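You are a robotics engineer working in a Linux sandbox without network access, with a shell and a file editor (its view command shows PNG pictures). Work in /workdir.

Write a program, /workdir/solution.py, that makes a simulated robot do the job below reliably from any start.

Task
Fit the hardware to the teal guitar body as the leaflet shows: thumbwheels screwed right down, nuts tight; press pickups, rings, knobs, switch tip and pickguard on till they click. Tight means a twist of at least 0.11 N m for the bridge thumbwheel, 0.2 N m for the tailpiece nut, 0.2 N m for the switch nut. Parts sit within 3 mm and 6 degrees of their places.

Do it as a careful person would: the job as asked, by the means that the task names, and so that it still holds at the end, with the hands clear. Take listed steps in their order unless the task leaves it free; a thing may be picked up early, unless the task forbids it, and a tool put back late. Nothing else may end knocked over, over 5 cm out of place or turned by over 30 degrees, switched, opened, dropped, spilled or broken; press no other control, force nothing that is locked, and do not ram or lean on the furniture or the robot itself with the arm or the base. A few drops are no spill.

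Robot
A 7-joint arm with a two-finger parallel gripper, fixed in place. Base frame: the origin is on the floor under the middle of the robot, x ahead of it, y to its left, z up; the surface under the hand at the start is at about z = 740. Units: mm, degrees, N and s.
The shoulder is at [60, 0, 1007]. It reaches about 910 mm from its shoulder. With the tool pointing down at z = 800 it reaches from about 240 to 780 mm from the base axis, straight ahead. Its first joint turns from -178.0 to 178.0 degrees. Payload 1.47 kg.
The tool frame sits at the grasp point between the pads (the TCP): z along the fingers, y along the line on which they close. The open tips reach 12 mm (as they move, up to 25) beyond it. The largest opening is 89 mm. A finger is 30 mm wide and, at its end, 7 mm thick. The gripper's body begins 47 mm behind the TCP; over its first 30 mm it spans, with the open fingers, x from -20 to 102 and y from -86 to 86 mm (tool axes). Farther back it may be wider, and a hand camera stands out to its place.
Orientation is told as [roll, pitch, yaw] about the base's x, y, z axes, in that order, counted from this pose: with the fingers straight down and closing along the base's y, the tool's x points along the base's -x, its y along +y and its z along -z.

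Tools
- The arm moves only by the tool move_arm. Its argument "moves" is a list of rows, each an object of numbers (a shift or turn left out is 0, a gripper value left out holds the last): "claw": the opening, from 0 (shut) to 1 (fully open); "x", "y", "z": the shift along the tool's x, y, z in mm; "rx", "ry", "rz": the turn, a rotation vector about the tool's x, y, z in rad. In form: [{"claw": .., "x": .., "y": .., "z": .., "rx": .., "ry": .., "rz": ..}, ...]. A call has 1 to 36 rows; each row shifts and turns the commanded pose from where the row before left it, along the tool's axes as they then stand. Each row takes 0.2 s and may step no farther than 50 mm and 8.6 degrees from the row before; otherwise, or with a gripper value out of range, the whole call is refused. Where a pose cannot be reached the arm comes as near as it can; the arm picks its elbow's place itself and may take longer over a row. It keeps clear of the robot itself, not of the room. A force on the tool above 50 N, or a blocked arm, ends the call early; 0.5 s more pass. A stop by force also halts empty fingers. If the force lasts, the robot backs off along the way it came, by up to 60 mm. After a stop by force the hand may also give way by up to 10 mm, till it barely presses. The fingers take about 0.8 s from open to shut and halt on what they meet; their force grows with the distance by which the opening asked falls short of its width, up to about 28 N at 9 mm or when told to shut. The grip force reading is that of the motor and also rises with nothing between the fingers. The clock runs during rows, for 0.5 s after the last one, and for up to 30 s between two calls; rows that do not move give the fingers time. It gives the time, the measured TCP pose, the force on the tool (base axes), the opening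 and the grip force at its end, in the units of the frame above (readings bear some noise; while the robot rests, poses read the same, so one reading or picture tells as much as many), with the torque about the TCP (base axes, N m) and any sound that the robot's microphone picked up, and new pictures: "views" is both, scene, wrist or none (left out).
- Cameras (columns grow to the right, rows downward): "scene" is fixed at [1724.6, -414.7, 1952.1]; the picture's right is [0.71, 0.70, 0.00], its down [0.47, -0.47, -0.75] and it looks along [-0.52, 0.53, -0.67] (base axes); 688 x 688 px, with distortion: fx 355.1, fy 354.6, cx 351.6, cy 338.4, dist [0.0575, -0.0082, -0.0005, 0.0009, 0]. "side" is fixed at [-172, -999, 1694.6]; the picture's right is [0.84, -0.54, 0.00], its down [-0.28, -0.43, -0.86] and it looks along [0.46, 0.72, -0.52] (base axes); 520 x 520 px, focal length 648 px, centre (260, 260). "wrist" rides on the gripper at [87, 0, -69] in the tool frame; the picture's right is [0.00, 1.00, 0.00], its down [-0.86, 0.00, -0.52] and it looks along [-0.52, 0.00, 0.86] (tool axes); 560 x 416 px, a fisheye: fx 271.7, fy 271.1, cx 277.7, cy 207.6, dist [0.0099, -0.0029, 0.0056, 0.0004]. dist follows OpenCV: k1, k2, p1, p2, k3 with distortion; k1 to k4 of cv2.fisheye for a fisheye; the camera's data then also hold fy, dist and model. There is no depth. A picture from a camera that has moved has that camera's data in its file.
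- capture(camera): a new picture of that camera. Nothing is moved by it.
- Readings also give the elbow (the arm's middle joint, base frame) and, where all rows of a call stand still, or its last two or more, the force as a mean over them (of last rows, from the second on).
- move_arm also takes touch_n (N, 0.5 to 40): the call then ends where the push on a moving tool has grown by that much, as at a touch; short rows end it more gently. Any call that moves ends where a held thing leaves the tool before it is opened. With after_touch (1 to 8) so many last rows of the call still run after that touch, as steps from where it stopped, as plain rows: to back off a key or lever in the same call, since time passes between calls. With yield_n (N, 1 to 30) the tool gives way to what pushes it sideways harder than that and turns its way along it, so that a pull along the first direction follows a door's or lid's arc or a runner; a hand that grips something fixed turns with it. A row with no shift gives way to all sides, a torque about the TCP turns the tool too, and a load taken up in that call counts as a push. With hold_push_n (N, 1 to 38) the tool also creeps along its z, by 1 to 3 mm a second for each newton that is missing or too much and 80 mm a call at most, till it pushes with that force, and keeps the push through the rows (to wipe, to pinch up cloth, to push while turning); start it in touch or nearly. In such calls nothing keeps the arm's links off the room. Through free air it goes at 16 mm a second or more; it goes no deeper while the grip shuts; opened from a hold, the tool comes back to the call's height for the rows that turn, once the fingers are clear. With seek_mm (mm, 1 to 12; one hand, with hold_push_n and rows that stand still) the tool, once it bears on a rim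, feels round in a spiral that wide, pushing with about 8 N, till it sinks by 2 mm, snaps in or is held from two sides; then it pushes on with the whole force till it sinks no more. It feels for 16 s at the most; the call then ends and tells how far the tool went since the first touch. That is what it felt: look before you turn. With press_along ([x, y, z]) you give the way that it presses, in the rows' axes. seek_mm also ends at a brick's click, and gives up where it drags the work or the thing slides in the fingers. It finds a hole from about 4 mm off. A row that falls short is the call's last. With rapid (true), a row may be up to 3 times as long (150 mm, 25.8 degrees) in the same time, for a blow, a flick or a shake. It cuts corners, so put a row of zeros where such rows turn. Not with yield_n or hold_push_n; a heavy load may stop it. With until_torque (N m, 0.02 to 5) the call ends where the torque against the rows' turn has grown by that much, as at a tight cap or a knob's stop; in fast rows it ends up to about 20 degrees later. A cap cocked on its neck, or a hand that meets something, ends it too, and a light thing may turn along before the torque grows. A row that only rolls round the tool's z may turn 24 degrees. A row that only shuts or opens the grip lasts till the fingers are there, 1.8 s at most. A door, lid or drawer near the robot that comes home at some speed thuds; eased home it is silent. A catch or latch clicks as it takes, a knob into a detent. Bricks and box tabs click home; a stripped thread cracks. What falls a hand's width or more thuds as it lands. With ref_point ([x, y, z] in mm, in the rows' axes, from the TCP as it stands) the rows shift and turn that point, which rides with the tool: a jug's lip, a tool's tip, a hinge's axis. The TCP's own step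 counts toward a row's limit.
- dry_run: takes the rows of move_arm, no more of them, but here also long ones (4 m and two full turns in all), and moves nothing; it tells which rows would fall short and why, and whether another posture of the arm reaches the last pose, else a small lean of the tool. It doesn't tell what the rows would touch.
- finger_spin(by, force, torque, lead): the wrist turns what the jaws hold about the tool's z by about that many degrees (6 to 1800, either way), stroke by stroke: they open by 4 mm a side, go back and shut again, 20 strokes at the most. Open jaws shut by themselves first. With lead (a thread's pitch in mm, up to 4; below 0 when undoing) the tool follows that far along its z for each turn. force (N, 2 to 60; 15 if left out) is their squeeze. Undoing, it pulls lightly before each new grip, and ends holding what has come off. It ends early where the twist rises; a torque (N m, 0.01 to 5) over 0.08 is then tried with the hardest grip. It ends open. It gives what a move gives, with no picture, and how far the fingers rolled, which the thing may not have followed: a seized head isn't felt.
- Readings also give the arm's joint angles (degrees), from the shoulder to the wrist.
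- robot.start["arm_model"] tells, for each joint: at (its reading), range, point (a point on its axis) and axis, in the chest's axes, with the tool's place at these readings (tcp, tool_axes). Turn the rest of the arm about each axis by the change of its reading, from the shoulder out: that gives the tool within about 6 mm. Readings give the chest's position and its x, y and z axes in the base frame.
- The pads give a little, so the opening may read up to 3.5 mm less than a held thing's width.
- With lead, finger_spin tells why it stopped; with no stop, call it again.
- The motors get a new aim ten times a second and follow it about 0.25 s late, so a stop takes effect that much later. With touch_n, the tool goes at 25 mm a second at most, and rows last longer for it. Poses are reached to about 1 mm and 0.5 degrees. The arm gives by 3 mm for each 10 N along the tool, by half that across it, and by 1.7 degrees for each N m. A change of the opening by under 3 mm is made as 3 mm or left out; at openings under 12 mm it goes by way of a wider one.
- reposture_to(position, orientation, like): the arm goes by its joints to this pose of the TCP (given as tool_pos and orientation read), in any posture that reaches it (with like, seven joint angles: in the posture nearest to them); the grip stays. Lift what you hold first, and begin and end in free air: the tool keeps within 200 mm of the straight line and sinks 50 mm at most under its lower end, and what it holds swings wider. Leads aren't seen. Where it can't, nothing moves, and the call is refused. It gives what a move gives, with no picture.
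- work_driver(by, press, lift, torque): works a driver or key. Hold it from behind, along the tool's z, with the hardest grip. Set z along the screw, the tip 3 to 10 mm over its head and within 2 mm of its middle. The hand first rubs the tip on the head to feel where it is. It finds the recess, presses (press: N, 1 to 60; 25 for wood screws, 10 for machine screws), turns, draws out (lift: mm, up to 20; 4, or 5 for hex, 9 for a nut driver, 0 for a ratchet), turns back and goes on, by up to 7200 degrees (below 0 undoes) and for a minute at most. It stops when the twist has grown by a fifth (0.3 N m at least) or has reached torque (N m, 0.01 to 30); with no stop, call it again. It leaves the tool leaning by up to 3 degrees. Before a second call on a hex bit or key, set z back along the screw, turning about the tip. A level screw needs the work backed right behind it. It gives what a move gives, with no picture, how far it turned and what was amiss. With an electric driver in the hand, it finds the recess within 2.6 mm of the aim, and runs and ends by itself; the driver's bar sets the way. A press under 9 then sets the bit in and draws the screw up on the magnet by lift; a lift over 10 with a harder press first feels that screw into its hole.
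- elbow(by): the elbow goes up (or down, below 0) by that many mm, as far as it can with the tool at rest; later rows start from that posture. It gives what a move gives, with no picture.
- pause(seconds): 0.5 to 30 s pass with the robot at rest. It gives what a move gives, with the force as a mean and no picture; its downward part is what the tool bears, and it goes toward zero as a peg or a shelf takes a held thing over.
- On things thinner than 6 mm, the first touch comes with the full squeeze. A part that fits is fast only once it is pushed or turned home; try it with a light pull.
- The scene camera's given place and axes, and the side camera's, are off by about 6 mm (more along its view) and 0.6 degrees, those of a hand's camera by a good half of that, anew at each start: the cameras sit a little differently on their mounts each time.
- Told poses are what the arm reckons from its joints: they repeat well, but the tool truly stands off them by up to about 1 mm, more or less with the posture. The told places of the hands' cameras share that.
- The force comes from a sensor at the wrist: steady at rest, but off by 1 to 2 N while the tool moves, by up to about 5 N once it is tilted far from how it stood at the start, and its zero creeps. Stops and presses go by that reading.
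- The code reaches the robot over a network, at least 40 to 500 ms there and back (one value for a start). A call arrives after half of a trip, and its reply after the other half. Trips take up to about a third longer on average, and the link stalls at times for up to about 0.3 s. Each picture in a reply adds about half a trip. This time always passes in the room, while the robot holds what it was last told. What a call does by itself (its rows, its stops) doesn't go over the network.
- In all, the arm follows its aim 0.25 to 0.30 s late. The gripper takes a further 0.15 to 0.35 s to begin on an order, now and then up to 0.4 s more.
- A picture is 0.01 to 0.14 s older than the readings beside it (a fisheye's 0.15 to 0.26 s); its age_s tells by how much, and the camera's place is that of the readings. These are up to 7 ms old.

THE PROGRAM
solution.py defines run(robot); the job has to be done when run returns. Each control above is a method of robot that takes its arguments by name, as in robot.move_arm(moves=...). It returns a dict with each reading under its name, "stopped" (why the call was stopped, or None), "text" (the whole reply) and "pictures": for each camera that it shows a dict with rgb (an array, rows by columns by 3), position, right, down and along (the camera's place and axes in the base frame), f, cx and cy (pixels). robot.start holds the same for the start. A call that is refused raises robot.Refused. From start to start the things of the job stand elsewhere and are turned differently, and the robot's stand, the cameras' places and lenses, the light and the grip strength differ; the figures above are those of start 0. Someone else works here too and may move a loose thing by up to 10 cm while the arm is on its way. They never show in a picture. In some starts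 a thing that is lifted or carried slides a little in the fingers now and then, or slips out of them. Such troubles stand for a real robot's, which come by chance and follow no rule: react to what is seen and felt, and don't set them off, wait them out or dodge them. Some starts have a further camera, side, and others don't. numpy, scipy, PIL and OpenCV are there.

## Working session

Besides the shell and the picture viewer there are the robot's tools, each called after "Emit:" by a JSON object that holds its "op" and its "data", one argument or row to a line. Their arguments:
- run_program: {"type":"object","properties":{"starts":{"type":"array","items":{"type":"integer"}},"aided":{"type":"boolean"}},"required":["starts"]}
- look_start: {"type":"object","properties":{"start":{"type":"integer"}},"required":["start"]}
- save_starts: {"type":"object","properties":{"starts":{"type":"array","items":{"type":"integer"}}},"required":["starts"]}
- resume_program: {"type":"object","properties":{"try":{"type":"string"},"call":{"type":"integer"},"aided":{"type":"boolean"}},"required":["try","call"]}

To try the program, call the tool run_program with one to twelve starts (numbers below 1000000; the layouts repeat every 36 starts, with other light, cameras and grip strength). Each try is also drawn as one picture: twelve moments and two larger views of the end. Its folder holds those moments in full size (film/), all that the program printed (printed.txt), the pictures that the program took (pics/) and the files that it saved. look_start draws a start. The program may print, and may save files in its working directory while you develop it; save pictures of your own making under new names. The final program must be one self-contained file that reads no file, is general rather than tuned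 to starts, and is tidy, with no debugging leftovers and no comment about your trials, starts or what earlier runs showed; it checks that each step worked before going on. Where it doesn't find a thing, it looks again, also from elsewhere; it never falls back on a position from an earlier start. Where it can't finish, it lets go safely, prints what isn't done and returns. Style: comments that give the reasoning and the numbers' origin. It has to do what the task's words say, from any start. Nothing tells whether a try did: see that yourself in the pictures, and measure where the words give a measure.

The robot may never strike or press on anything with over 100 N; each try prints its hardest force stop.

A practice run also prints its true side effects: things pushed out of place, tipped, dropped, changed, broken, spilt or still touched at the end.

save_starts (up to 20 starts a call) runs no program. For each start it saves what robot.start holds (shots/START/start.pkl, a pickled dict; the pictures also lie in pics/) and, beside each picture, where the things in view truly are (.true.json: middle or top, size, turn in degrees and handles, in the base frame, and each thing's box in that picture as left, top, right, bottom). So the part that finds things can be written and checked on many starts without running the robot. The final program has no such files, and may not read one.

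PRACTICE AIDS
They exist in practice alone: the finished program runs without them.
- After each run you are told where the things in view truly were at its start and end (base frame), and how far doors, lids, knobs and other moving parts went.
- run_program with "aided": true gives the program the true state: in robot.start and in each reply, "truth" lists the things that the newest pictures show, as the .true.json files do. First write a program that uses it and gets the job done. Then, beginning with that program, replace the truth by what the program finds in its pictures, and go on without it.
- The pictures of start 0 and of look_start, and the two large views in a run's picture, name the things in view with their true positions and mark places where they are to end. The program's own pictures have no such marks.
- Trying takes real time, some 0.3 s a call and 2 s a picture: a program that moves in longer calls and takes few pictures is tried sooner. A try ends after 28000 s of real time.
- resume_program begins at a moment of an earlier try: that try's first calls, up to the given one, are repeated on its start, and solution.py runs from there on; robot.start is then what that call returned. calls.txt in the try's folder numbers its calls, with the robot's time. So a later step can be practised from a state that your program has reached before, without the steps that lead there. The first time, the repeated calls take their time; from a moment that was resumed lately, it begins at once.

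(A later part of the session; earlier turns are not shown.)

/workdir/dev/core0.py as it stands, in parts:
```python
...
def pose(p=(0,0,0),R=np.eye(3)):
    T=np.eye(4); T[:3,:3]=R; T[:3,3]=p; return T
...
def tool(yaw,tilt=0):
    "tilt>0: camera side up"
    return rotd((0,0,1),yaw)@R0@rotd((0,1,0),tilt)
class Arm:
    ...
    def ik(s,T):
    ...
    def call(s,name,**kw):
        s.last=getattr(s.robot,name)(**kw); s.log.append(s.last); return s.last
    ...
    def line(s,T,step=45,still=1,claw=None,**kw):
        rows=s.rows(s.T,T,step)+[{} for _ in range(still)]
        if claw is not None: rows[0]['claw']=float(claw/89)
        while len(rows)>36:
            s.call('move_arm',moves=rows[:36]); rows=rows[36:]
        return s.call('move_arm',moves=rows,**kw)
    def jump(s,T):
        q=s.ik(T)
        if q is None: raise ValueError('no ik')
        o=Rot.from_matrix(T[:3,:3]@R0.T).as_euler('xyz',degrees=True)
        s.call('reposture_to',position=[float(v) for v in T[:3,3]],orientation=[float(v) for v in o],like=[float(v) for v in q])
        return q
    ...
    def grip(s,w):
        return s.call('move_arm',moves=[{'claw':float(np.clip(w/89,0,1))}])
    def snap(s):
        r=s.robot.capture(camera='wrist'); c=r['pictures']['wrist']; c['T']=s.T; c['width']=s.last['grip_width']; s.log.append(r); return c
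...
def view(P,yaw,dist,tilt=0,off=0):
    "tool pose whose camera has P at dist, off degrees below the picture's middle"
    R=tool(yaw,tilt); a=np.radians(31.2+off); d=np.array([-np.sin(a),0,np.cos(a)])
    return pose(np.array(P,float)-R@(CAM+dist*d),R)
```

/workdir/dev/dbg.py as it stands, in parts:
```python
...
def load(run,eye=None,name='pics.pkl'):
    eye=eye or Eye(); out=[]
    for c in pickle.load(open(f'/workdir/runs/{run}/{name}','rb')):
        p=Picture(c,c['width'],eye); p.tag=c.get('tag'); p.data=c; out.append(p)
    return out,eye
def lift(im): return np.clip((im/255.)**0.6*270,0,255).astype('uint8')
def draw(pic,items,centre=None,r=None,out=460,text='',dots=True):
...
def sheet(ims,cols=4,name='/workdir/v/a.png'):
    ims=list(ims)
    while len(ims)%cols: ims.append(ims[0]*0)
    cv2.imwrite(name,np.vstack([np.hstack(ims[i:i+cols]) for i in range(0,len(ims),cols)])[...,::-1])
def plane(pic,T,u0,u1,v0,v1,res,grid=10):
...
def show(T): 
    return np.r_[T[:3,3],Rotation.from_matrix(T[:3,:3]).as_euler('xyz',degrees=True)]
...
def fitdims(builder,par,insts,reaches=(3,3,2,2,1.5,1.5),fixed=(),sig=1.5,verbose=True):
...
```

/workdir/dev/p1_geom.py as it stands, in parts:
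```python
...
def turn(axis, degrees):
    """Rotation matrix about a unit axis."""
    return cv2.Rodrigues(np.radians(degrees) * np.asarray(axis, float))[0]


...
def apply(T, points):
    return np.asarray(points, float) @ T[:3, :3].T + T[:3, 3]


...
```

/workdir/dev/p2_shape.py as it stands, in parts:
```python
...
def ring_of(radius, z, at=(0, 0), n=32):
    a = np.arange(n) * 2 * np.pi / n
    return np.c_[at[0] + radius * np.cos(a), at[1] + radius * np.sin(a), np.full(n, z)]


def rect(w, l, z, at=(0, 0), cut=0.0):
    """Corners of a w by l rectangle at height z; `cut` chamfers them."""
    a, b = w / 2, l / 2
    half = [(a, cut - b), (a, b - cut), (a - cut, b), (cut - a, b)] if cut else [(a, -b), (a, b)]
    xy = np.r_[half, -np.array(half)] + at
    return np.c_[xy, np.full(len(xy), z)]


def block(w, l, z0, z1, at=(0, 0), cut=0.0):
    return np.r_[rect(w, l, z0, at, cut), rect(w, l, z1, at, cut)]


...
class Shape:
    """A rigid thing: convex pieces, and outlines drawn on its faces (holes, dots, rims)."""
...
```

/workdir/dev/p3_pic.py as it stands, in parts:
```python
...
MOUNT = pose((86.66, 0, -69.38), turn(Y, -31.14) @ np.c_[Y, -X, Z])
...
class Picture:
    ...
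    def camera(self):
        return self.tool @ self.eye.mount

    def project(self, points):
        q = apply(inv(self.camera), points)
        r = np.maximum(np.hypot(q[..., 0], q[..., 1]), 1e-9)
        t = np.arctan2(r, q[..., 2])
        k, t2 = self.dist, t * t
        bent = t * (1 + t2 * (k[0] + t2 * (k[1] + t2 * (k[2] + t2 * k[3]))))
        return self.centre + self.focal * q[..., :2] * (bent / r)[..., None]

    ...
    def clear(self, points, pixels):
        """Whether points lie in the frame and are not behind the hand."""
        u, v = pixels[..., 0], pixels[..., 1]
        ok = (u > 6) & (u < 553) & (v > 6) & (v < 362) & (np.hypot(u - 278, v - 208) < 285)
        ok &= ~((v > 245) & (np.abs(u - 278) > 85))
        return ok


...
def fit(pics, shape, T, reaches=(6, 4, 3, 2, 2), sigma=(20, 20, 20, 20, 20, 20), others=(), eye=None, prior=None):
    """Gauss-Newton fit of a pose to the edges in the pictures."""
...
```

```bash
cd /workdir && cat > solution.py <<'E'
import sys; sys.path.insert(0,'/workdir/dev')
from core0 import *
def run(robot):
    a=Arm(robot); pics=[]; tr=robot.start['truth']
    def look(T,tag):
        q=a.ik(T)
        if q is None: return False
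        up=a.T.copy(); up[2,3]=max(up[2,3],900); U=T.copy(); U[2,3]=max(U[2,3],900)
        if a.T[2,3]<890: a.line(up,still=0)
        try: a.jump(U)
        except robot.Refused as e: print('refused',tag,e); return False
        if U[2,3]>T[2,3]: a.line(T,still=2)
        else: a.call('pause',seconds=.5)
        c=a.snap(); c['tag']=tag; pics.append(c); return True
    b=np.array(tr[0]['centre']); b[2]=784
    for yaw,tilt,dy in [(90,0,0),(-90,0,20),(180,0,0),(30,0,40),(90,30,-30),(-90,30,60),(-140,0,50)]:
        look(view(b+(-20,dy,0),yaw,190,tilt,-15 if tilt==0 else 0),'cal')
    for s in (1,-1):
        for p,yaw,tilt in [((430,350,1000),0,0),((600,340,1000),180,10),((560,250,1000),90*s,10),((520,400,1000),-90*s,10),((560,300,980),0,25)]:
            look(pose((p[0],p[1]*s,p[2]),tool(yaw,tilt)),'survey')
    pl=np.array([t['centre'] for t in tr if t['name']=='control plate'][0])
    items=[(t['name'],np.array(t['centre'])) for t in tr[1:]]+[('guard',pl+(-8,-695,0))]
    done=[]
    for n,p in items:
        if any(np.linalg.norm(p-d)<45 for d in done): continue
        done.append(p); az=np.degrees(np.arctan2(p[1],p[0]-60)); k=0
        for yaw,tilt,off in [(az+15,0,0),(az+100,0,0),(az-110,0,0),(az-15,35,0),(az+50,25,0),(az-55,25,0)]:
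            if k<3 and look(view(p,yaw,175 if abs(p[1]-b[1])>290 else 205,tilt,off),n): k+=1
    T=pose((400,0,900),tool(90)); a.jump(T)
    for w in (89,70,50,38,30,22,12,0):
        a.grip(w); a.call('pause',seconds=.5); c=a.snap(); c['tag']='fingers'; pics.append(c); w0=a.last['grip_width']
        T[2,3]=772; a.line(T); r=a.call('move_arm',moves=[{'z':2.}]*14,touch_n=2); z=a.T[2,3]; a.call('pause',seconds=.5)
        print(w,w0,'touch',z,r['stopped'],r['force'],a.T[2,3],a.last['mean force'] if 'mean force' in a.last else a.last['force'])
        T[2,3]=850; a.line(T)
    print(r['text'])
    pickle.dump(pics,open('pics.pkl','wb')); pickle.dump(tr,open('truth.pkl','wb'))
E
```

```text
(no output)
```

Emit:
{"op": "run_program", "data": {
  "starts": [2,7],
  "aided": true
}}

```text
start 2: the program crashed; ended at 113 s after 73 calls; force stops 0; side effects: none; picture: runs/007_start2/film.png
truly, at the start (base frame, mm): guitar body middle [609.0, 23.0, 777.0], turned -90.0 degrees; guitar bridge middle [633.0, 405.0, 755.0], turned 0.0 degrees; tailpiece middle [672.0, 357.0, 756.0], turned 178.0 degrees; control plate middle [718.0, 365.0, 757.0], turned -90.0 degrees; bridge thumbwheel middle [490.0, 470.0, 750.0], turned -60.0 degrees; bridge thumbwheel middle [485.0, 365.0, 752.0], turned -90.0 degrees; tailpiece nut middle [590.0, 455.0, 754.0], turned 80.0 degrees; tailpiece nut middle [621.0, 292.0, 754.0], turned -177.0 degrees; neck pickup middle [512.0, -387.0, 761.0], turned -90.0 degrees; middle pickup middle [488.0, -247.0, 757.0], turned 111.0 degrees; bridge pickup middle [420.0, -281.0, 753.0], turned -160.0 degrees; pickup ring middle [612.0, -280.0, 752.0], turned -90.0 degrees; pickup ring middle [612.0, -370.0, 752.0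], turned -90.0 degrees; switch nut middle [496.0, 259.0, 750.0], turned -152.0 degrees; switch tip middle [659.0, 448.0, 754.0], turned -135.0 degrees; dome knob middle [407.0, 402.0, 749.0], turned 119.0 degrees
truly, at the end (base frame, mm): guitar body middle [609.0, 23.0, 777.0], turned -90.0 degrees; guitar bridge middle [633.0, 405.0, 755.0], turned 0.0 degrees; tailpiece middle [672.0, 357.0, 756.0], turned 178.0 degrees; control plate middle [718.0, 365.0, 757.0], turned -90.0 degrees; bridge thumbwheel middle [490.0, 470.0, 750.0], turned -60.0 degrees; bridge thumbwheel middle [485.0, 365.0, 752.0], turned -90.0 degrees; tailpiece nut middle [590.0, 455.0, 754.0], turned 80.0 degrees; tailpiece nut middle [621.0, 292.0, 754.0], turned -177.0 degrees; neck pickup middle [512.0, -387.0, 761.0], turned -90.0 degrees; middle pickup middle [488.0, -247.0, 757.0], turned 111.0 degrees; bridge pickup middle [420.0, -281.0, 753.0], turned -160.0 degrees; pickup ring middle [612.0, -280.0, 752.0], turned -90.0 degrees; pickup ring middle [612.0, -370.0, 752.0], turned -90.0 degrees; switch nut middle [496.0, 259.0, 750.0], turned -152.0 degrees; switch tip middle [659.0, 448.0, 754.0], turned -135.0 degrees; dome knob middle [407.0, 402.0, 749.0], turned 119.0 degrees
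Traceback (most recent call last):
  File "solution.py", line 28, in run
    if k<3 and look(view(p,yaw,175 if abs(p[1]-b[1])>290 else 205,tilt,off),n): k+=1
               ~~~~^^^^^^^^^^^^^^^^^^^^^^^^^^^^^^^^^^^^^^^^^^^^^^^^^^^^^^^^^^^
  File "solution.py", line 10, in look
    try: a.jump(U)
         ~~~~~~^^^
  File "/workdir/dev/core0.py", line 62, in jump
    if q is None: raise ValueError('no ik')
                  ^^^^^^^^^^^^^^^^^^^^^^^^^
ValueError: no ik

start 7: the program ran to its end; ended at 416 s after 241 calls; force stops 0; side effects: none; picture: runs/007_start7/film.png
truly, at the start (base frame, mm): guitar body middle [659.0, -77.0, 777.0], turned -90.0 degrees; guitar bridge middle [683.0, 305.0, 755.0], turned 0.0 degrees; tailpiece middle [720.0, 230.0, 756.0], turned 0.0 degrees; control plate middle [768.0, 265.0, 757.0], turned -90.0 degrees; bridge thumbwheel middle [535.0, 327.0, 752.0], turned -90.0 degrees; bridge thumbwheel middle [546.0, 247.0, 752.0], turned -43.0 degrees; tailpiece nut middle [718.0, 377.0, 752.0], turned -1.0 degrees; tailpiece nut middle [641.0, 265.0, 754.0], turned -90.0 degrees; neck pickup middle [526.0, -491.0, 761.0], turned 95.0 degrees; middle pickup middle [471.0, -408.0, 749.0], turned 80.0 degrees; bridge pickup middle [473.0, -309.0, 753.0], turned 16.0 degrees; pickup ring middle [657.0, -350.0, 752.0], turned 109.0 degrees; pickup ring middle [662.0, -470.0, 752.0], turned -90.0 degrees; switch nut middle [506.0, 203.0, 751.0], turned 105.0 degrees; switch tip middle [682.0, 224.0, 754.0], turned 179.0 degrees; dome knob middle [606.0, 378.0, 751.0], turned 1.0 degrees
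truly, at the end (base frame, mm): guitar body middle [659.0, -77.0, 777.0], turned -90.0 degrees; guitar bridge middle [683.0, 305.0, 755.0], turned 0.0 degrees; tailpiece middle [720.0, 230.0, 756.0], turned 0.0 degrees; control plate middle [768.0, 265.0, 757.0], turned -90.0 degrees; bridge thumbwheel middle [535.0, 327.0, 752.0], turned -90.0 degrees; bridge thumbwheel middle [546.0, 247.0, 752.0], turned -43.0 degrees; tailpiece nut middle [718.0, 377.0, 752.0], turned -1.0 degrees; tailpiece nut middle [641.0, 265.0, 754.0], turned -90.0 degrees; neck pickup middle [526.0, -491.0, 761.0], turned 95.0 degrees; middle pickup middle [471.0, -408.0, 749.0], turned 80.0 degrees; bridge pickup middle [473.0, -309.0, 753.0], turned 16.0 degrees; pickup ring middle [657.0, -350.0, 752.0], turned 109.0 degrees; pickup ring middle [662.0, -470.0, 752.0], turned -90.0 degrees; switch nut middle [506.0, 203.0, 751.0], turned 105.0 degrees; switch tip middle [682.0, 224.0, 754.0], turned 179.0 degrees; dome knob middle [606.0, 378.0, 751.0], turned 1.0 degrees
89 88.8 touch 752.1 stopped in row 12: the force on the tool changed by as much as was asked; the commanded pose now lies on the row's line, as far along as the tool got [0.3, 0.3, 0.7] 752.1 [0.23, 0.37, 0.76]
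70 70.0 touch 758.5 stopped in row 9: the force on the tool changed by as much as was asked; the commanded pose now lies on the row's line, as far along as the tool got [0.2, 0.1, 1.1] 758.5 [0.22, 0.11, 0.79]
50 50.0 touch 762.7 stopped in row 7: the force on the tool changed by as much as was asked; the commanded pose now lies on the row's line, as far along as the tool got [0.2, 0.2, 0.6] 762.7 [0.08, 0.28, 0.97]
38 37.9 touch 764.1 stopped in row 6: the force on the tool changed by as much as was asked; the commanded pose now lies on the row's line, as far along as the tool got [0.0, 0.3, 0.9] 764.1 [0.02, 0.29, 0.73]
30 30.0 touch 764.7 stopped in row 6: the force on the tool changed by as much as was asked; the commanded pose now lies on the row's line, as far along as the tool got [0.4, 0.3, 1.0] 764.7 [0.38, 0.19, 0.75]
22 22.0 touch 765.1 stopped in row 6: the force on the tool changed by as much as was asked; the commanded pose now lies on the row's line, as far along as the tool got [0.1, 0.3, 0.8] 765.1 [0.05, 0.27, 0.62]
12 12.0 touch 765.1 stopped in row 6: the force on the tool changed by as much as was asked; the commanded pose now lies on the row's line, as far along as the tool got [-0.2, 0.3, 0.8] 765.1 [0.0, 0.27, 0.28]
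0 0.0 touch 764.2 stopped in row 6: the force on the tool changed by as much as was asked; the commanded pose now lies on the row's line, as far along as the tool got [-0.1, 0.3, 0.6] 764.2 [0.08, 0.24, 0.51]
time_s: 413.3
tool_pos: [400.3, 0.0, 764.2]
orientation: [0.1, 0.0, 90.0]
force: [-0.1, 0.3, 0.6]
torque: [-0.04, 0.0, 0.01]
grip_width: 0.0
gripper_force: 22.6
joint angles: [-3.5, 1.9, 3.4, 155.6, -0.2, 22.6, 90.1]
elbow: [121.9, -1.2, 1298.0]
joints allow a turn about the tool's z of: [80.0, -260.0]
chest position: [-0.0, -0.1, 1007.2]
chest axes: [[1.0, 0.0, 0.0], [0.0, 1.0, 0.0], [0.0, 0.0, 1.0]]
stopped in row 6: the force on the tool changed by as much as was asked; the commanded pose now lies on the row's line, as far along as the tool got
```

```bash
cd /workdir && cat > /tmp/s.py <<'E'
import sys; sys.path.insert(0,'dev')
from dbg import *
pics,eye=load('007_start7')
print([(i,p.tag) for i,p in enumerate(pics)])
cav=[rect(71,39,0,(0,25)),rect(71,19,0,(0,-32)),rect(71,39,0,(0,-89))]
body=Shape([rod(12.7,0,8.3,(-79,y)) for y in (-69,-117)],[(c,Z) for c in cav]+[(rect(20,6,-11.3,(0,y)),Z) for y in (25,-32,-89)])
T=pose((663,-74,784))
cal=[p for p in pics if p.tag=='cal']
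T,q=fit(cal,body,T,reaches=(12,10,8,6,4,3,2,2,2),sigma=(50,50,.01,.01,.01,10),eye=eye)
print(show(T),q,eye.mount[:3,3]-MOUNT[:3,3])
T,q=fit(cal,body,T,reaches=(3,2,2,2,2),sigma=(50,50,50,1,1,10),eye=eye)
print(show(T),q,eye.mount[:3,3]-MOUNT[:3,3])
pickle.dump((T,eye.mount),open('/tmp/cal7.pkl','wb'))
res=.62
xs=np.arange(900,250,-res); ys=np.arange(520,-680,-res)
P=np.stack(np.broadcast_arrays(xs[:,None],ys[None,:],748.),-1)
best=np.full(P.shape[:2],1e9); out=np.zeros(P.shape,'uint8')
for p in pics[:17]:
    uv=p.project(P); d=np.linalg.norm(P-p.camera[:3,3],axis=-1)**2/(p.camera[2,3]-748)+(200 if p.tag=='cal' else 0); d[~p.clear(P,uv)]=1e9
    im=cv2.remap(p.rgb,uv.astype('float32'),None,cv2.INTER_CUBIC); m=d<best; best[m]=d[m]; out[m]=im[m]
out=lift(out)
for x in range(250,901,50):
    r=int((900-x)/res); cv2.putText(out,str(x),(2,r+4),0,.45,(255,255,0),1)
    for y in range(-650,521,50): cv2.circle(out,(int((520-y)/res),r),2,(0,255,255),-1)
for y in range(-650,521,50): cv2.putText(out,str(y),(int((520-y)/res)-12,18),0,.45,(255,255,0),1)
cv2.imwrite('v/a.png',out[...,::-1])
E
python3 /tmp/s.py
```

```text
[(0, 'cal'), (1, 'cal'), (2, 'cal'), (3, 'cal'), (4, 'cal'), (5, 'cal'), (6, 'cal'), (7, 'survey'), (8, 'survey'), (9, 'survey'), (10, 'survey'), (11, 'survey'), (12, 'survey'), (13, 'survey'), (14, 'survey'), (15, 'survey'), (16, 'survey'), (17, 'guitar bridge'), (18, 'guitar bridge'), (19, 'guitar bridge'), (20, 'tailpiece'), (21, 'tailpiece'), (22, 'tailpiece'), (23, 'bridge thumbwheel'), (24, 'bridge thumbwheel'), (25, 'bridge thumbwheel'), (26, 'bridge thumbwheel'), (27, 'bridge thumbwheel'), (28, 'bridge thumbwheel'), (29, 'tailpiece nut'), (30, 'tailpiece nut'), (31, 'tailpiece nut'), (32, 'neck pickup'), (33, 'neck pickup'), (34, 'neck pickup'), (35, 'middle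 pickup'), (36, 'middle pickup'), (37, 'middle pickup'), (38, 'bridge pickup'), (39, 'bridge pickup'), (40, 'bridge pickup'), (41, 'pickup ring'), (42, 'pickup ring'), (43, 'pickup ring'), (44, 'switch nut'), (45, 'switch nut'), (46, 'switch nut'), (47, 'dome knob'), (48, 'dome knob'), (49, 'dome knob'), (50, 'fingers'), (51, 'fingers'), (52, 'fingers'), (53, 'fingers'), (54, 'fingers'), (55, 'fingers'), (56, 'fingers'), (57, 'fingers')]
[664.33 -73.7  784.     0.     0.     0.32] 0.7881931182903961 [ 0.83 -0.58 -4.28]
[664.4  -73.78 782.73  -0.09   0.31   0.28] 0.8115064364102677 [ 1.16 -0.37 -3.24]
```

View /workdir/v/a.png

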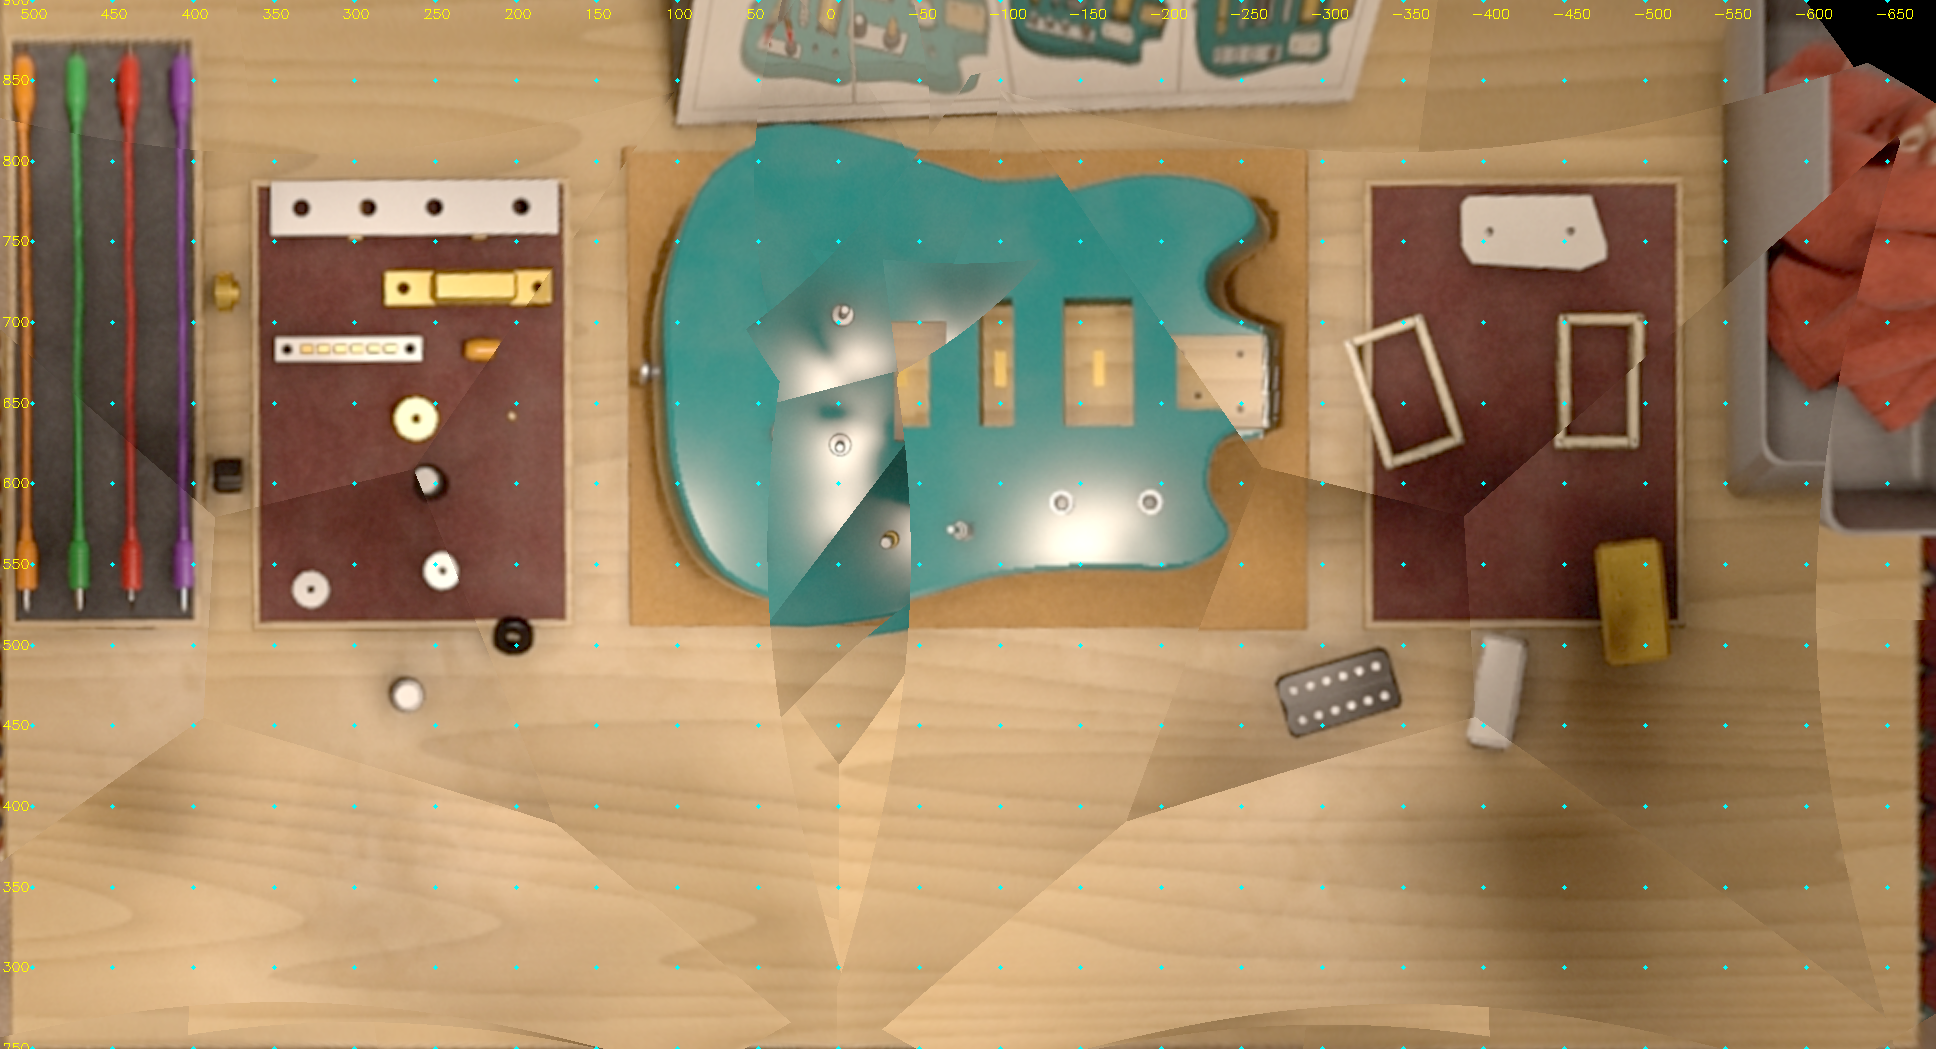

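```bash
cd /workdir && cat > /tmp/s.py <<'E'
import sys; sys.path.insert(0,'dev')
from dbg import *
pics,eye=load('007_start7')
T,eye.mount=pickle.load(open('/tmp/cal7.pkl','rb'))
def c(i,p,r): return draw(pics[i],[],centre=p,r=r,out=310,text=i)
ims=[c(i,(718,377,752),32) for i in (29,30,31)]+[c(i,(606,378,751),32) for i in (47,48,49)]+[c(i,(506,203,751),32) for i in (44,45,46)]+[c(i,(682,224,754),25) for i in (20,21,22)]
ims+=[c(i,(471,-408,749),70) for i in (35,36,37)]+[c(i,(473,-309,753),75) for i in (38,39,40)]
ims+=[c(i,(755,-430,759),70) for i in (41,42,43)]+[c(i,(720,230,756),90) for i in (20,21,22)]
sheet(ims,6)
sheet([cv2.resize(np.clip((pics[i].rgb[200:]/255.)**.5*300,0,255).astype('uint8'),None,fx=1.7,fy=1.7,interpolation=cv2.INTER_CUBIC) for i in (50,52,55,57)],2,'v/b.png')
E
python3 /tmp/s.py
```

```text
(no output)
```

View /workdir/v/a.png

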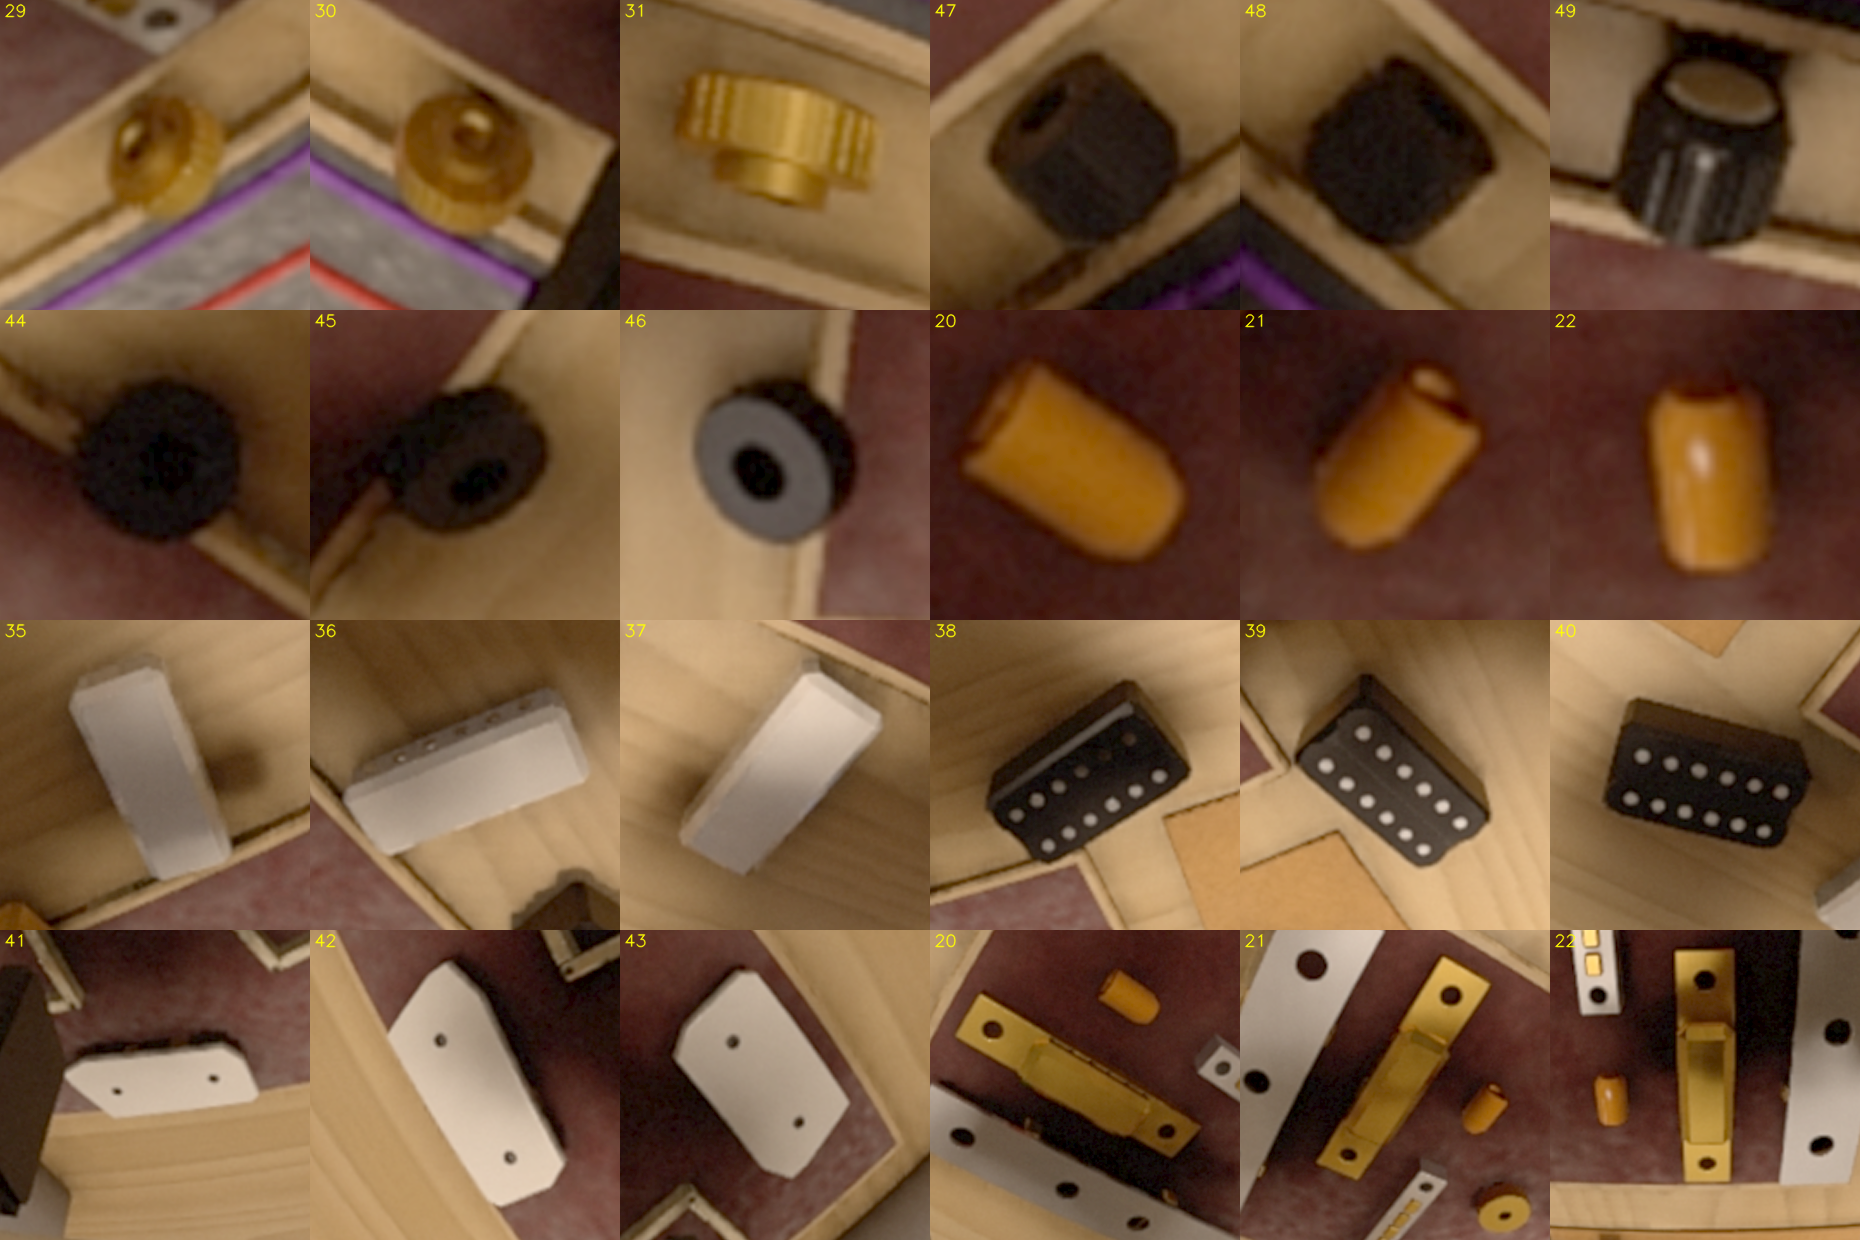

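View /workdir/v/b.png

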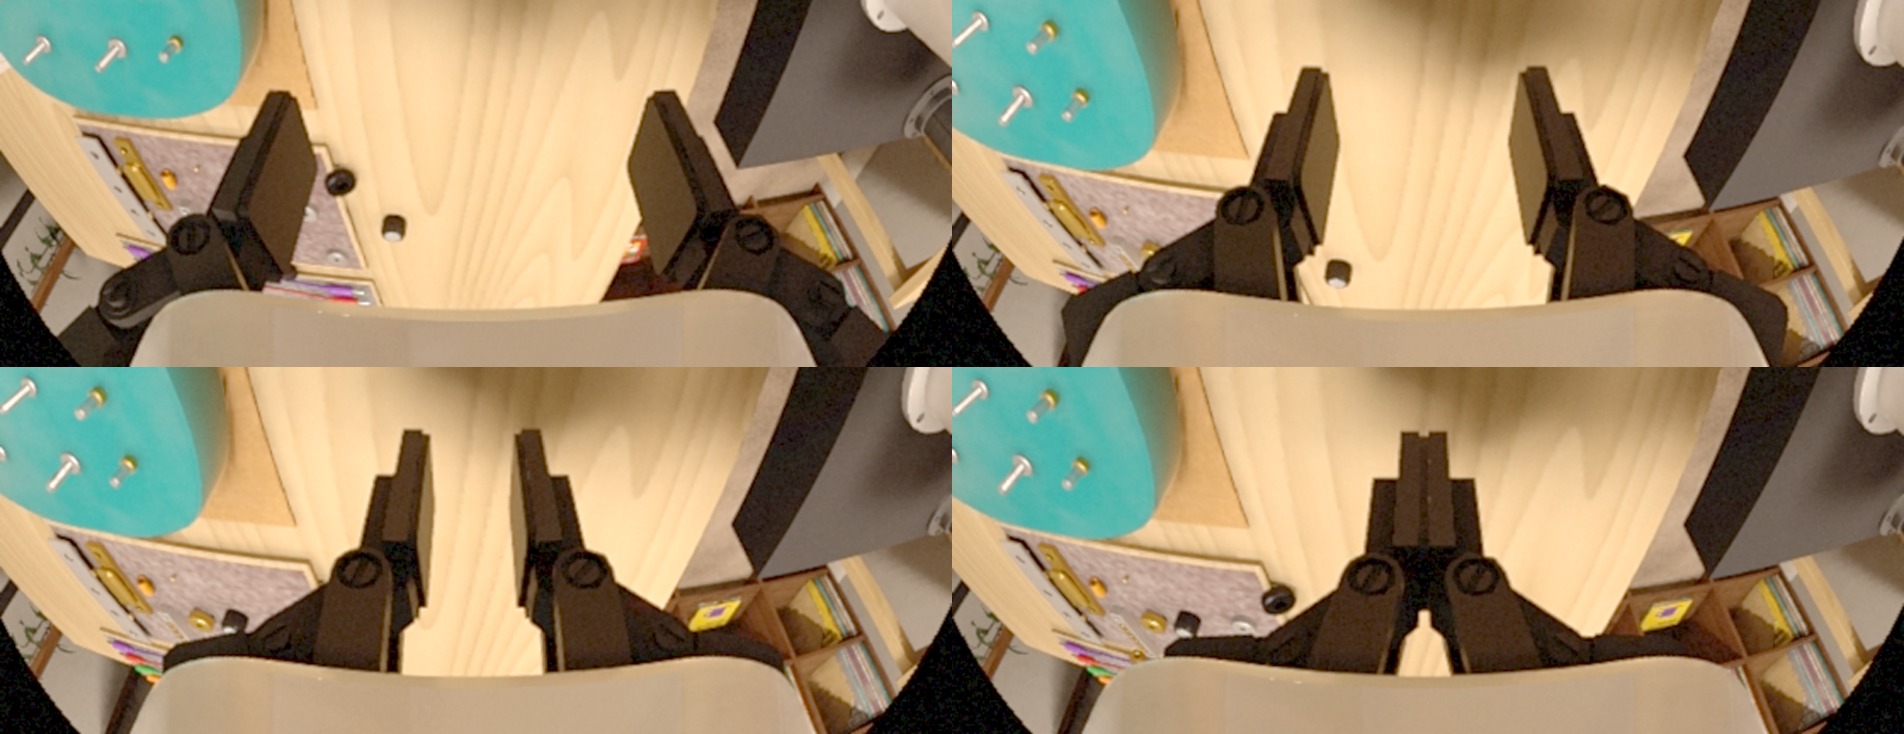

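```bash
cd /workdir && cat > /tmp/s.py <<'E'
import sys; sys.path.insert(0,'dev')
from dbg import *
p7,e7=load('007_start7'); T,e7.mount=pickle.load(open('/tmp/cal7.pkl','rb')); e7.mount[2,3]-=1.2
p8,e8=load('006_start8'); T,e8.mount=pickle.load(open('/tmp/cal8.pkl','rb')); e8.mount[2,3]+=5.3
FL=[3,3,.3,.01,.01,3]; FR=[3,3,3,5,5,5]
def near(ps,p,dmax=230): 
    p=np.array(p,float); return [x for x in ps if x.tag not in('fingers',) and np.linalg.norm(x.camera[:3,3]-p)<dmax and x.clear(p,x.project(p))]
def I(ps,p,yaw=0,R=np.eye(3),F=FL,d=230): return [near(ps,p,d),pose(p,turn(Z,yaw)@R),F]
ims=[]
def go(name,b,par,insts,fixed=(),**k):
    print(name,end=': '); s=b(**par)
    for it in insts: it[1],q=fit(it[0],s,it[1],reaches=(6,4,3),sigma=it[2])
    par=fitdims(b,par,insts,fixed=fixed,**k); s=b(**par)
    for it in insts: print('   ',len(it[0]),show(it[1]))
    for it in (insts[0],insts[-1]):
        ps=sorted(it[0],key=lambda x:np.linalg.norm(x.camera[:3,3]-it[1][:3,3]))
        ims.append(draw(ps[0],[(s,it[1])],centre=apply(it[1],s.points.mean(0)),out=310,text=name))
    return par
def wheel(D,h,d): return Shape([rod(D,0,h)],[(ring_of(d/2,h,n=12),Z)])
go('wheel',wheel,dict(D=22,h=8,d=5.2),[I(p8,(485,365,748)),I(p8,(485,427,748)),I(p7,(535,327,748)),I(p7,(546,247,748))])
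go('snut',wheel,dict(D=26,h=9,d=10),[I(p8,(470,321,748)),I(p7,(507.5,203,747),0,turn(Y,-31),FR)])
def nut(D,h,d,c,H): return Shape([rod(c,0,h),rod(D,h,H)],[(ring_of(d/2,H,n=12),Z),(ring_of(d/2,0,n=12),-Z)])
go('nut',nut,dict(D=25,h=5,H=13,d=6.2,c=13),[I(p8,(591,365,748)),I(p7,(641,265,748)),I(p7,(718,371,752.5),0,turn(X,-90),FR)])
def knob(D,h,H,t,c): return Shape([np.r_[rod(D,0,h),ring_of(t/2,H)]],[(ring_of(c/2,H),Z),(ring_of(3.5,0,n=12),-Z)])
go('knob',knob,dict(D=22,h=15,H=18,t=19,c=14.2),[I(p8,(538,365,748)),I(p8,(365,404,740)),I(p7,(606,369,751),0,turn(X,-90),FR)])
def tip(D,h,H,t): return Shape([np.r_[rod(D,0,h),ring_of(t/2,H)]],[(ring_of(3,0,n=12),-Z)])
go('tip',tip,dict(D=12,h=16,H=20,t=7),[I(p7,(682,214,754),0,turn(X,-90),FR),I(p8,(491,476,746),-43,turn(X,-90),FR)])
def tail(L,W,h,l,h2,H,l2,w2,d): return Shape([block(L,W,0,h),np.r_[block(l,W,h,h2),rect(l2,w2,H)]],[(ring_of(d/2,h,(x,0),16),Z) for x in (-41,41)])
go('tail',tail,dict(L=104,W=20,h=7,l=52,h2=13.5,H=16,l2=47,w2=15,d=8),[I(p8,(625,282,748),38),I(p7,(720,230,748),90)])
def bridge(L,W,h,H,a,b,s,d): return Shape([block(L,W,0,h)]+[block(a,b,h,H,((k-2.5)*s,0)) for k in range(6)],[(ring_of(d/2,h,(x,0),16),Z) for x in (-37,37)])
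go('bridge',bridge,dict(L=88,W=14,h=11,H=14,a=8,b=6,s=10.4,d=6.6),[I(p8,(633,405,748),90),I(p7,(683,305,748),90)])
def pu(L,W,c,h,H,l,w,s,r,d,rows): return Shape([np.r_[block(L,W,0,h,cut=c),rect(l,w,H)]],[(ring_of(d/2,H,((k-2.5)*s,r*j),10),Z) for k in range(6) for j in rows])
go('neck',lambda **k:pu(rows=(1,-1),**k),dict(L=70,W=38,c=3,h=23.5,H=26,l=65,w=33,s=10.4,r=9.3,d=5),[I(p8,(478,-403,748),14),I(p7,(526,-491,748),5)])
go('black',lambda **k:pu(rows=(1,-1),**k),dict(L=70,W=38,c=3,h=23.5,H=26,l=65,w=33,s=10.4,r=9.3,d=5),[I(p7,(473,-309,740),106)])
go('mid',lambda **k:pu(rows=(0,),**k),dict(L=70,W=18,c=3,h=23.5,H=26,l=65,w=13,s=10.4,r=0,d=4.5),[I(p8,(503,-288,757),-16,turn(X,-90)@turn(Z,0),FR) if 0 else I(p8,(495.3,-314,757),-16,turn(X,-90),FR),I(p7,(468.7,-421,749),-10,turn(X,-90),FR)],fixed=('r',))
def ring(L,W,l,w,h): return Shape([block(L,(W-w)/2,0,h,(0,s*(W+w)/4)) for s in (1,-1)]+[block((L-l)/2,w,0,h,(s*(L+l)/4,0)) for s in (1,-1)])
go('ring',ring,dict(L=82,W=50,l=71,w=39,h=8),[I(p8,(612,-280,748)),I(p8,(612,-370,748)),I(p7,(657,-350,748),19)])
def plate(L,W,h,a,b,c,e,d,d2): return Shape([block(L,W,0,h)],[(ring_of(dd/2,h,(x,0),16),Z) for x,dd in ((a,d),(b,d),(c,d),(e,d2))])
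go('plate',plate,dict(L=172,W=32,h=3,a=66,b=26,c=-14,e=-66,d=10,d2=10.4),[I(p8,(718,365,756),90),I(p7,(768,265,756),90)])
sheet(ims,6)
sheet([plane(p7[i],pose((755,-430,z),turn(Z,90)),-60,60,-35,35,.2,10) for z in (759,762,765) for i in (41,42,43)],3,'v/b.png')
E
python3 /tmp/s.py
```

```text
wheel: D=21.87(0.05) h=7.65(0.12) d=4.92(0.11) q=0.79
    4 [484.39 364.95 748.6    0.     0.     1.63]
    5 [484.4  426.81 748.5    0.    -0.    -0.54]
    13 [535.09 326.82 748.51  -0.     0.     2.22]
    12 [546.35 247.05 748.39   0.     0.    -0.98]
snut: D=25.68(0.10) h=8.98(0.15) d=10.33(0.19) q=0.79
    4 [469.42 320.8  748.3    0.    -0.     0.16]
    8 [508.59 203.09 747.23   1.2  -33.52  -0.95]
nut: D=24.92(0.06) h=4.15(0.14) H=12.67(0.14) d=5.94(0.14) c=14.50(0.32) q=0.79
    6 [590.48 364.65 748.17   0.    -0.    -0.18]
    14 [641.36 265.19 748.56   0.    -0.    -0.71]
    6 [717.4  371.44 753.83 -88.44   0.11  -0.28]
knob: D=22.53(0.11) h=13.76(0.36) H=17.81(0.12) t=19.30(0.11) c=14.14(0.09) q=0.77
    4 [537.81 364.68 748.32  -0.     0.    -0.84]
    1 [363.25 404.21 740.62   0.     0.    -0.67]
    12 [605.52 369.81 750.43 -86.85   1.06   0.47]
tip: D=11.93(0.10) h=16.16(0.19) H=19.72(0.16) t=7.06(0.44) q=0.80
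    10 [682.43 214.27 755.1  -89.85  -3.98  -1.28]
    4 [490.57 475.91 746.35 -90.02  -0.07 -43.74]
tail: L=103.79(0.10) W=20.14(0.04) h=6.08(0.10) l=51.83(0.11) h2=12.02(0.12) H=15.66(0.11) l2=45.30(0.12) w2=13.19(0.06) d=7.83(0.10) q=0.83
    4 [624.46 281.67 748.68  -0.    -0.01  37.88]
    8 [720.36 230.62 749.02  -0.     0.01  90.3 ]
bridge: L=87.92(0.13) W=14.16(0.05) h=10.20(0.09) H=11.92(0.10) a=7.57(0.09) b=5.74(0.07) s=10.03(0.02) d=6.10(0.12) q=0.83
    4 [632.39 404.53 749.43   0.    -0.    89.9 ]
    13 [683.08 305.24 749.15  -0.     0.    90.28]
neck: L=69.84(0.10) W=38.04(0.08) c=3.05(0.11) h=20.90(0.14) H=24.17(0.14) l=63.87(0.11) w=32.01(0.08) s=9.95(0.03) r=8.97(0.05) d=5.38(0.08) q=0.86
    2 [ 476.86 -402.67  751.67    0.     -0.     14.16]
    6 [ 526.39 -490.65  751.57   -0.      0.      5.46]
black: L=69.73(0.14) W=37.18(0.19) c=3.05(0.16) h=21.87(0.33) H=25.33(0.23) l=64.99(0.22) w=34.10(0.12) s=9.97(0.03) r=8.97(0.06) d=4.94(0.09) q=0.85
    6 [ 472.85 -308.92  742.72   -0.     -0.    106.4 ]
mid: L=70.33(0.14) W=16.31(0.18) c=2.97(0.10) h=24.76(0.09) H=27.12(0.07) l=64.46(0.69) w=8.94(0.31) s=10.40(0.18) d=5.87(0.46) q=0.76
    3 [ 496.25 -313.65  755.83  -83.79   -0.03   -8.84]
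    7 [ 469.01 -420.66  747.67  -83.05   -1.02  -10.13]
ring: L=82.37(0.08) W=50.40(0.05) l=71.18(0.08) w=39.36(0.06) h=6.79(0.07) q=0.86
    5 [ 611.15 -279.95  749.64    0.     -0.     -0.03]
    2 [ 611.17 -370.12  748.99   -0.     -0.01   -0.12]
    3 [ 657.31 -349.77  749.14   -0.      0.     18.9 ]
plate: L=172.05(0.15) W=32.30(0.06) h=0.38(0.14) a=67.95(0.17) b=28.14(0.17) c=-11.83(0.15) e=-63.87(0.17) d=10.41(0.12) d2=10.55(0.22) q=0.89
    0 [718. 365. 756.   0.   0.  90.]
    6 [767.98 265.47 759.01  -0.     0.    90.23]Traceback (most recent call last):
  File "/tmp/s.py", line 39, in <module>
    go('plate',plate,dict(L=172,W=32,h=3,a=66,b=26,c=-14,e=-66,d=10,d2=10.4),[I(p8,(718,365,756),90),I(p7,(768,265,756),90)])
    ~~^^^^^^^^^^^^^^^^^^^^^^^^^^^^^^^^^^^^^^^^^^^^^^^^^^^^^^^^^^^^^^^^^^^^^^^^^^^^^^^^^^^^^^^^^^^^^^^^^^^^^^^^^^^^^^^^^^^^^^^
  File "/tmp/s.py", line 17, in go
    ims.append(draw(ps[0],[(s,it[1])],centre=apply(it[1],s.points.mean(0)),out=310,text=name))
                    ~~^^^
IndexError: list index out of range
```

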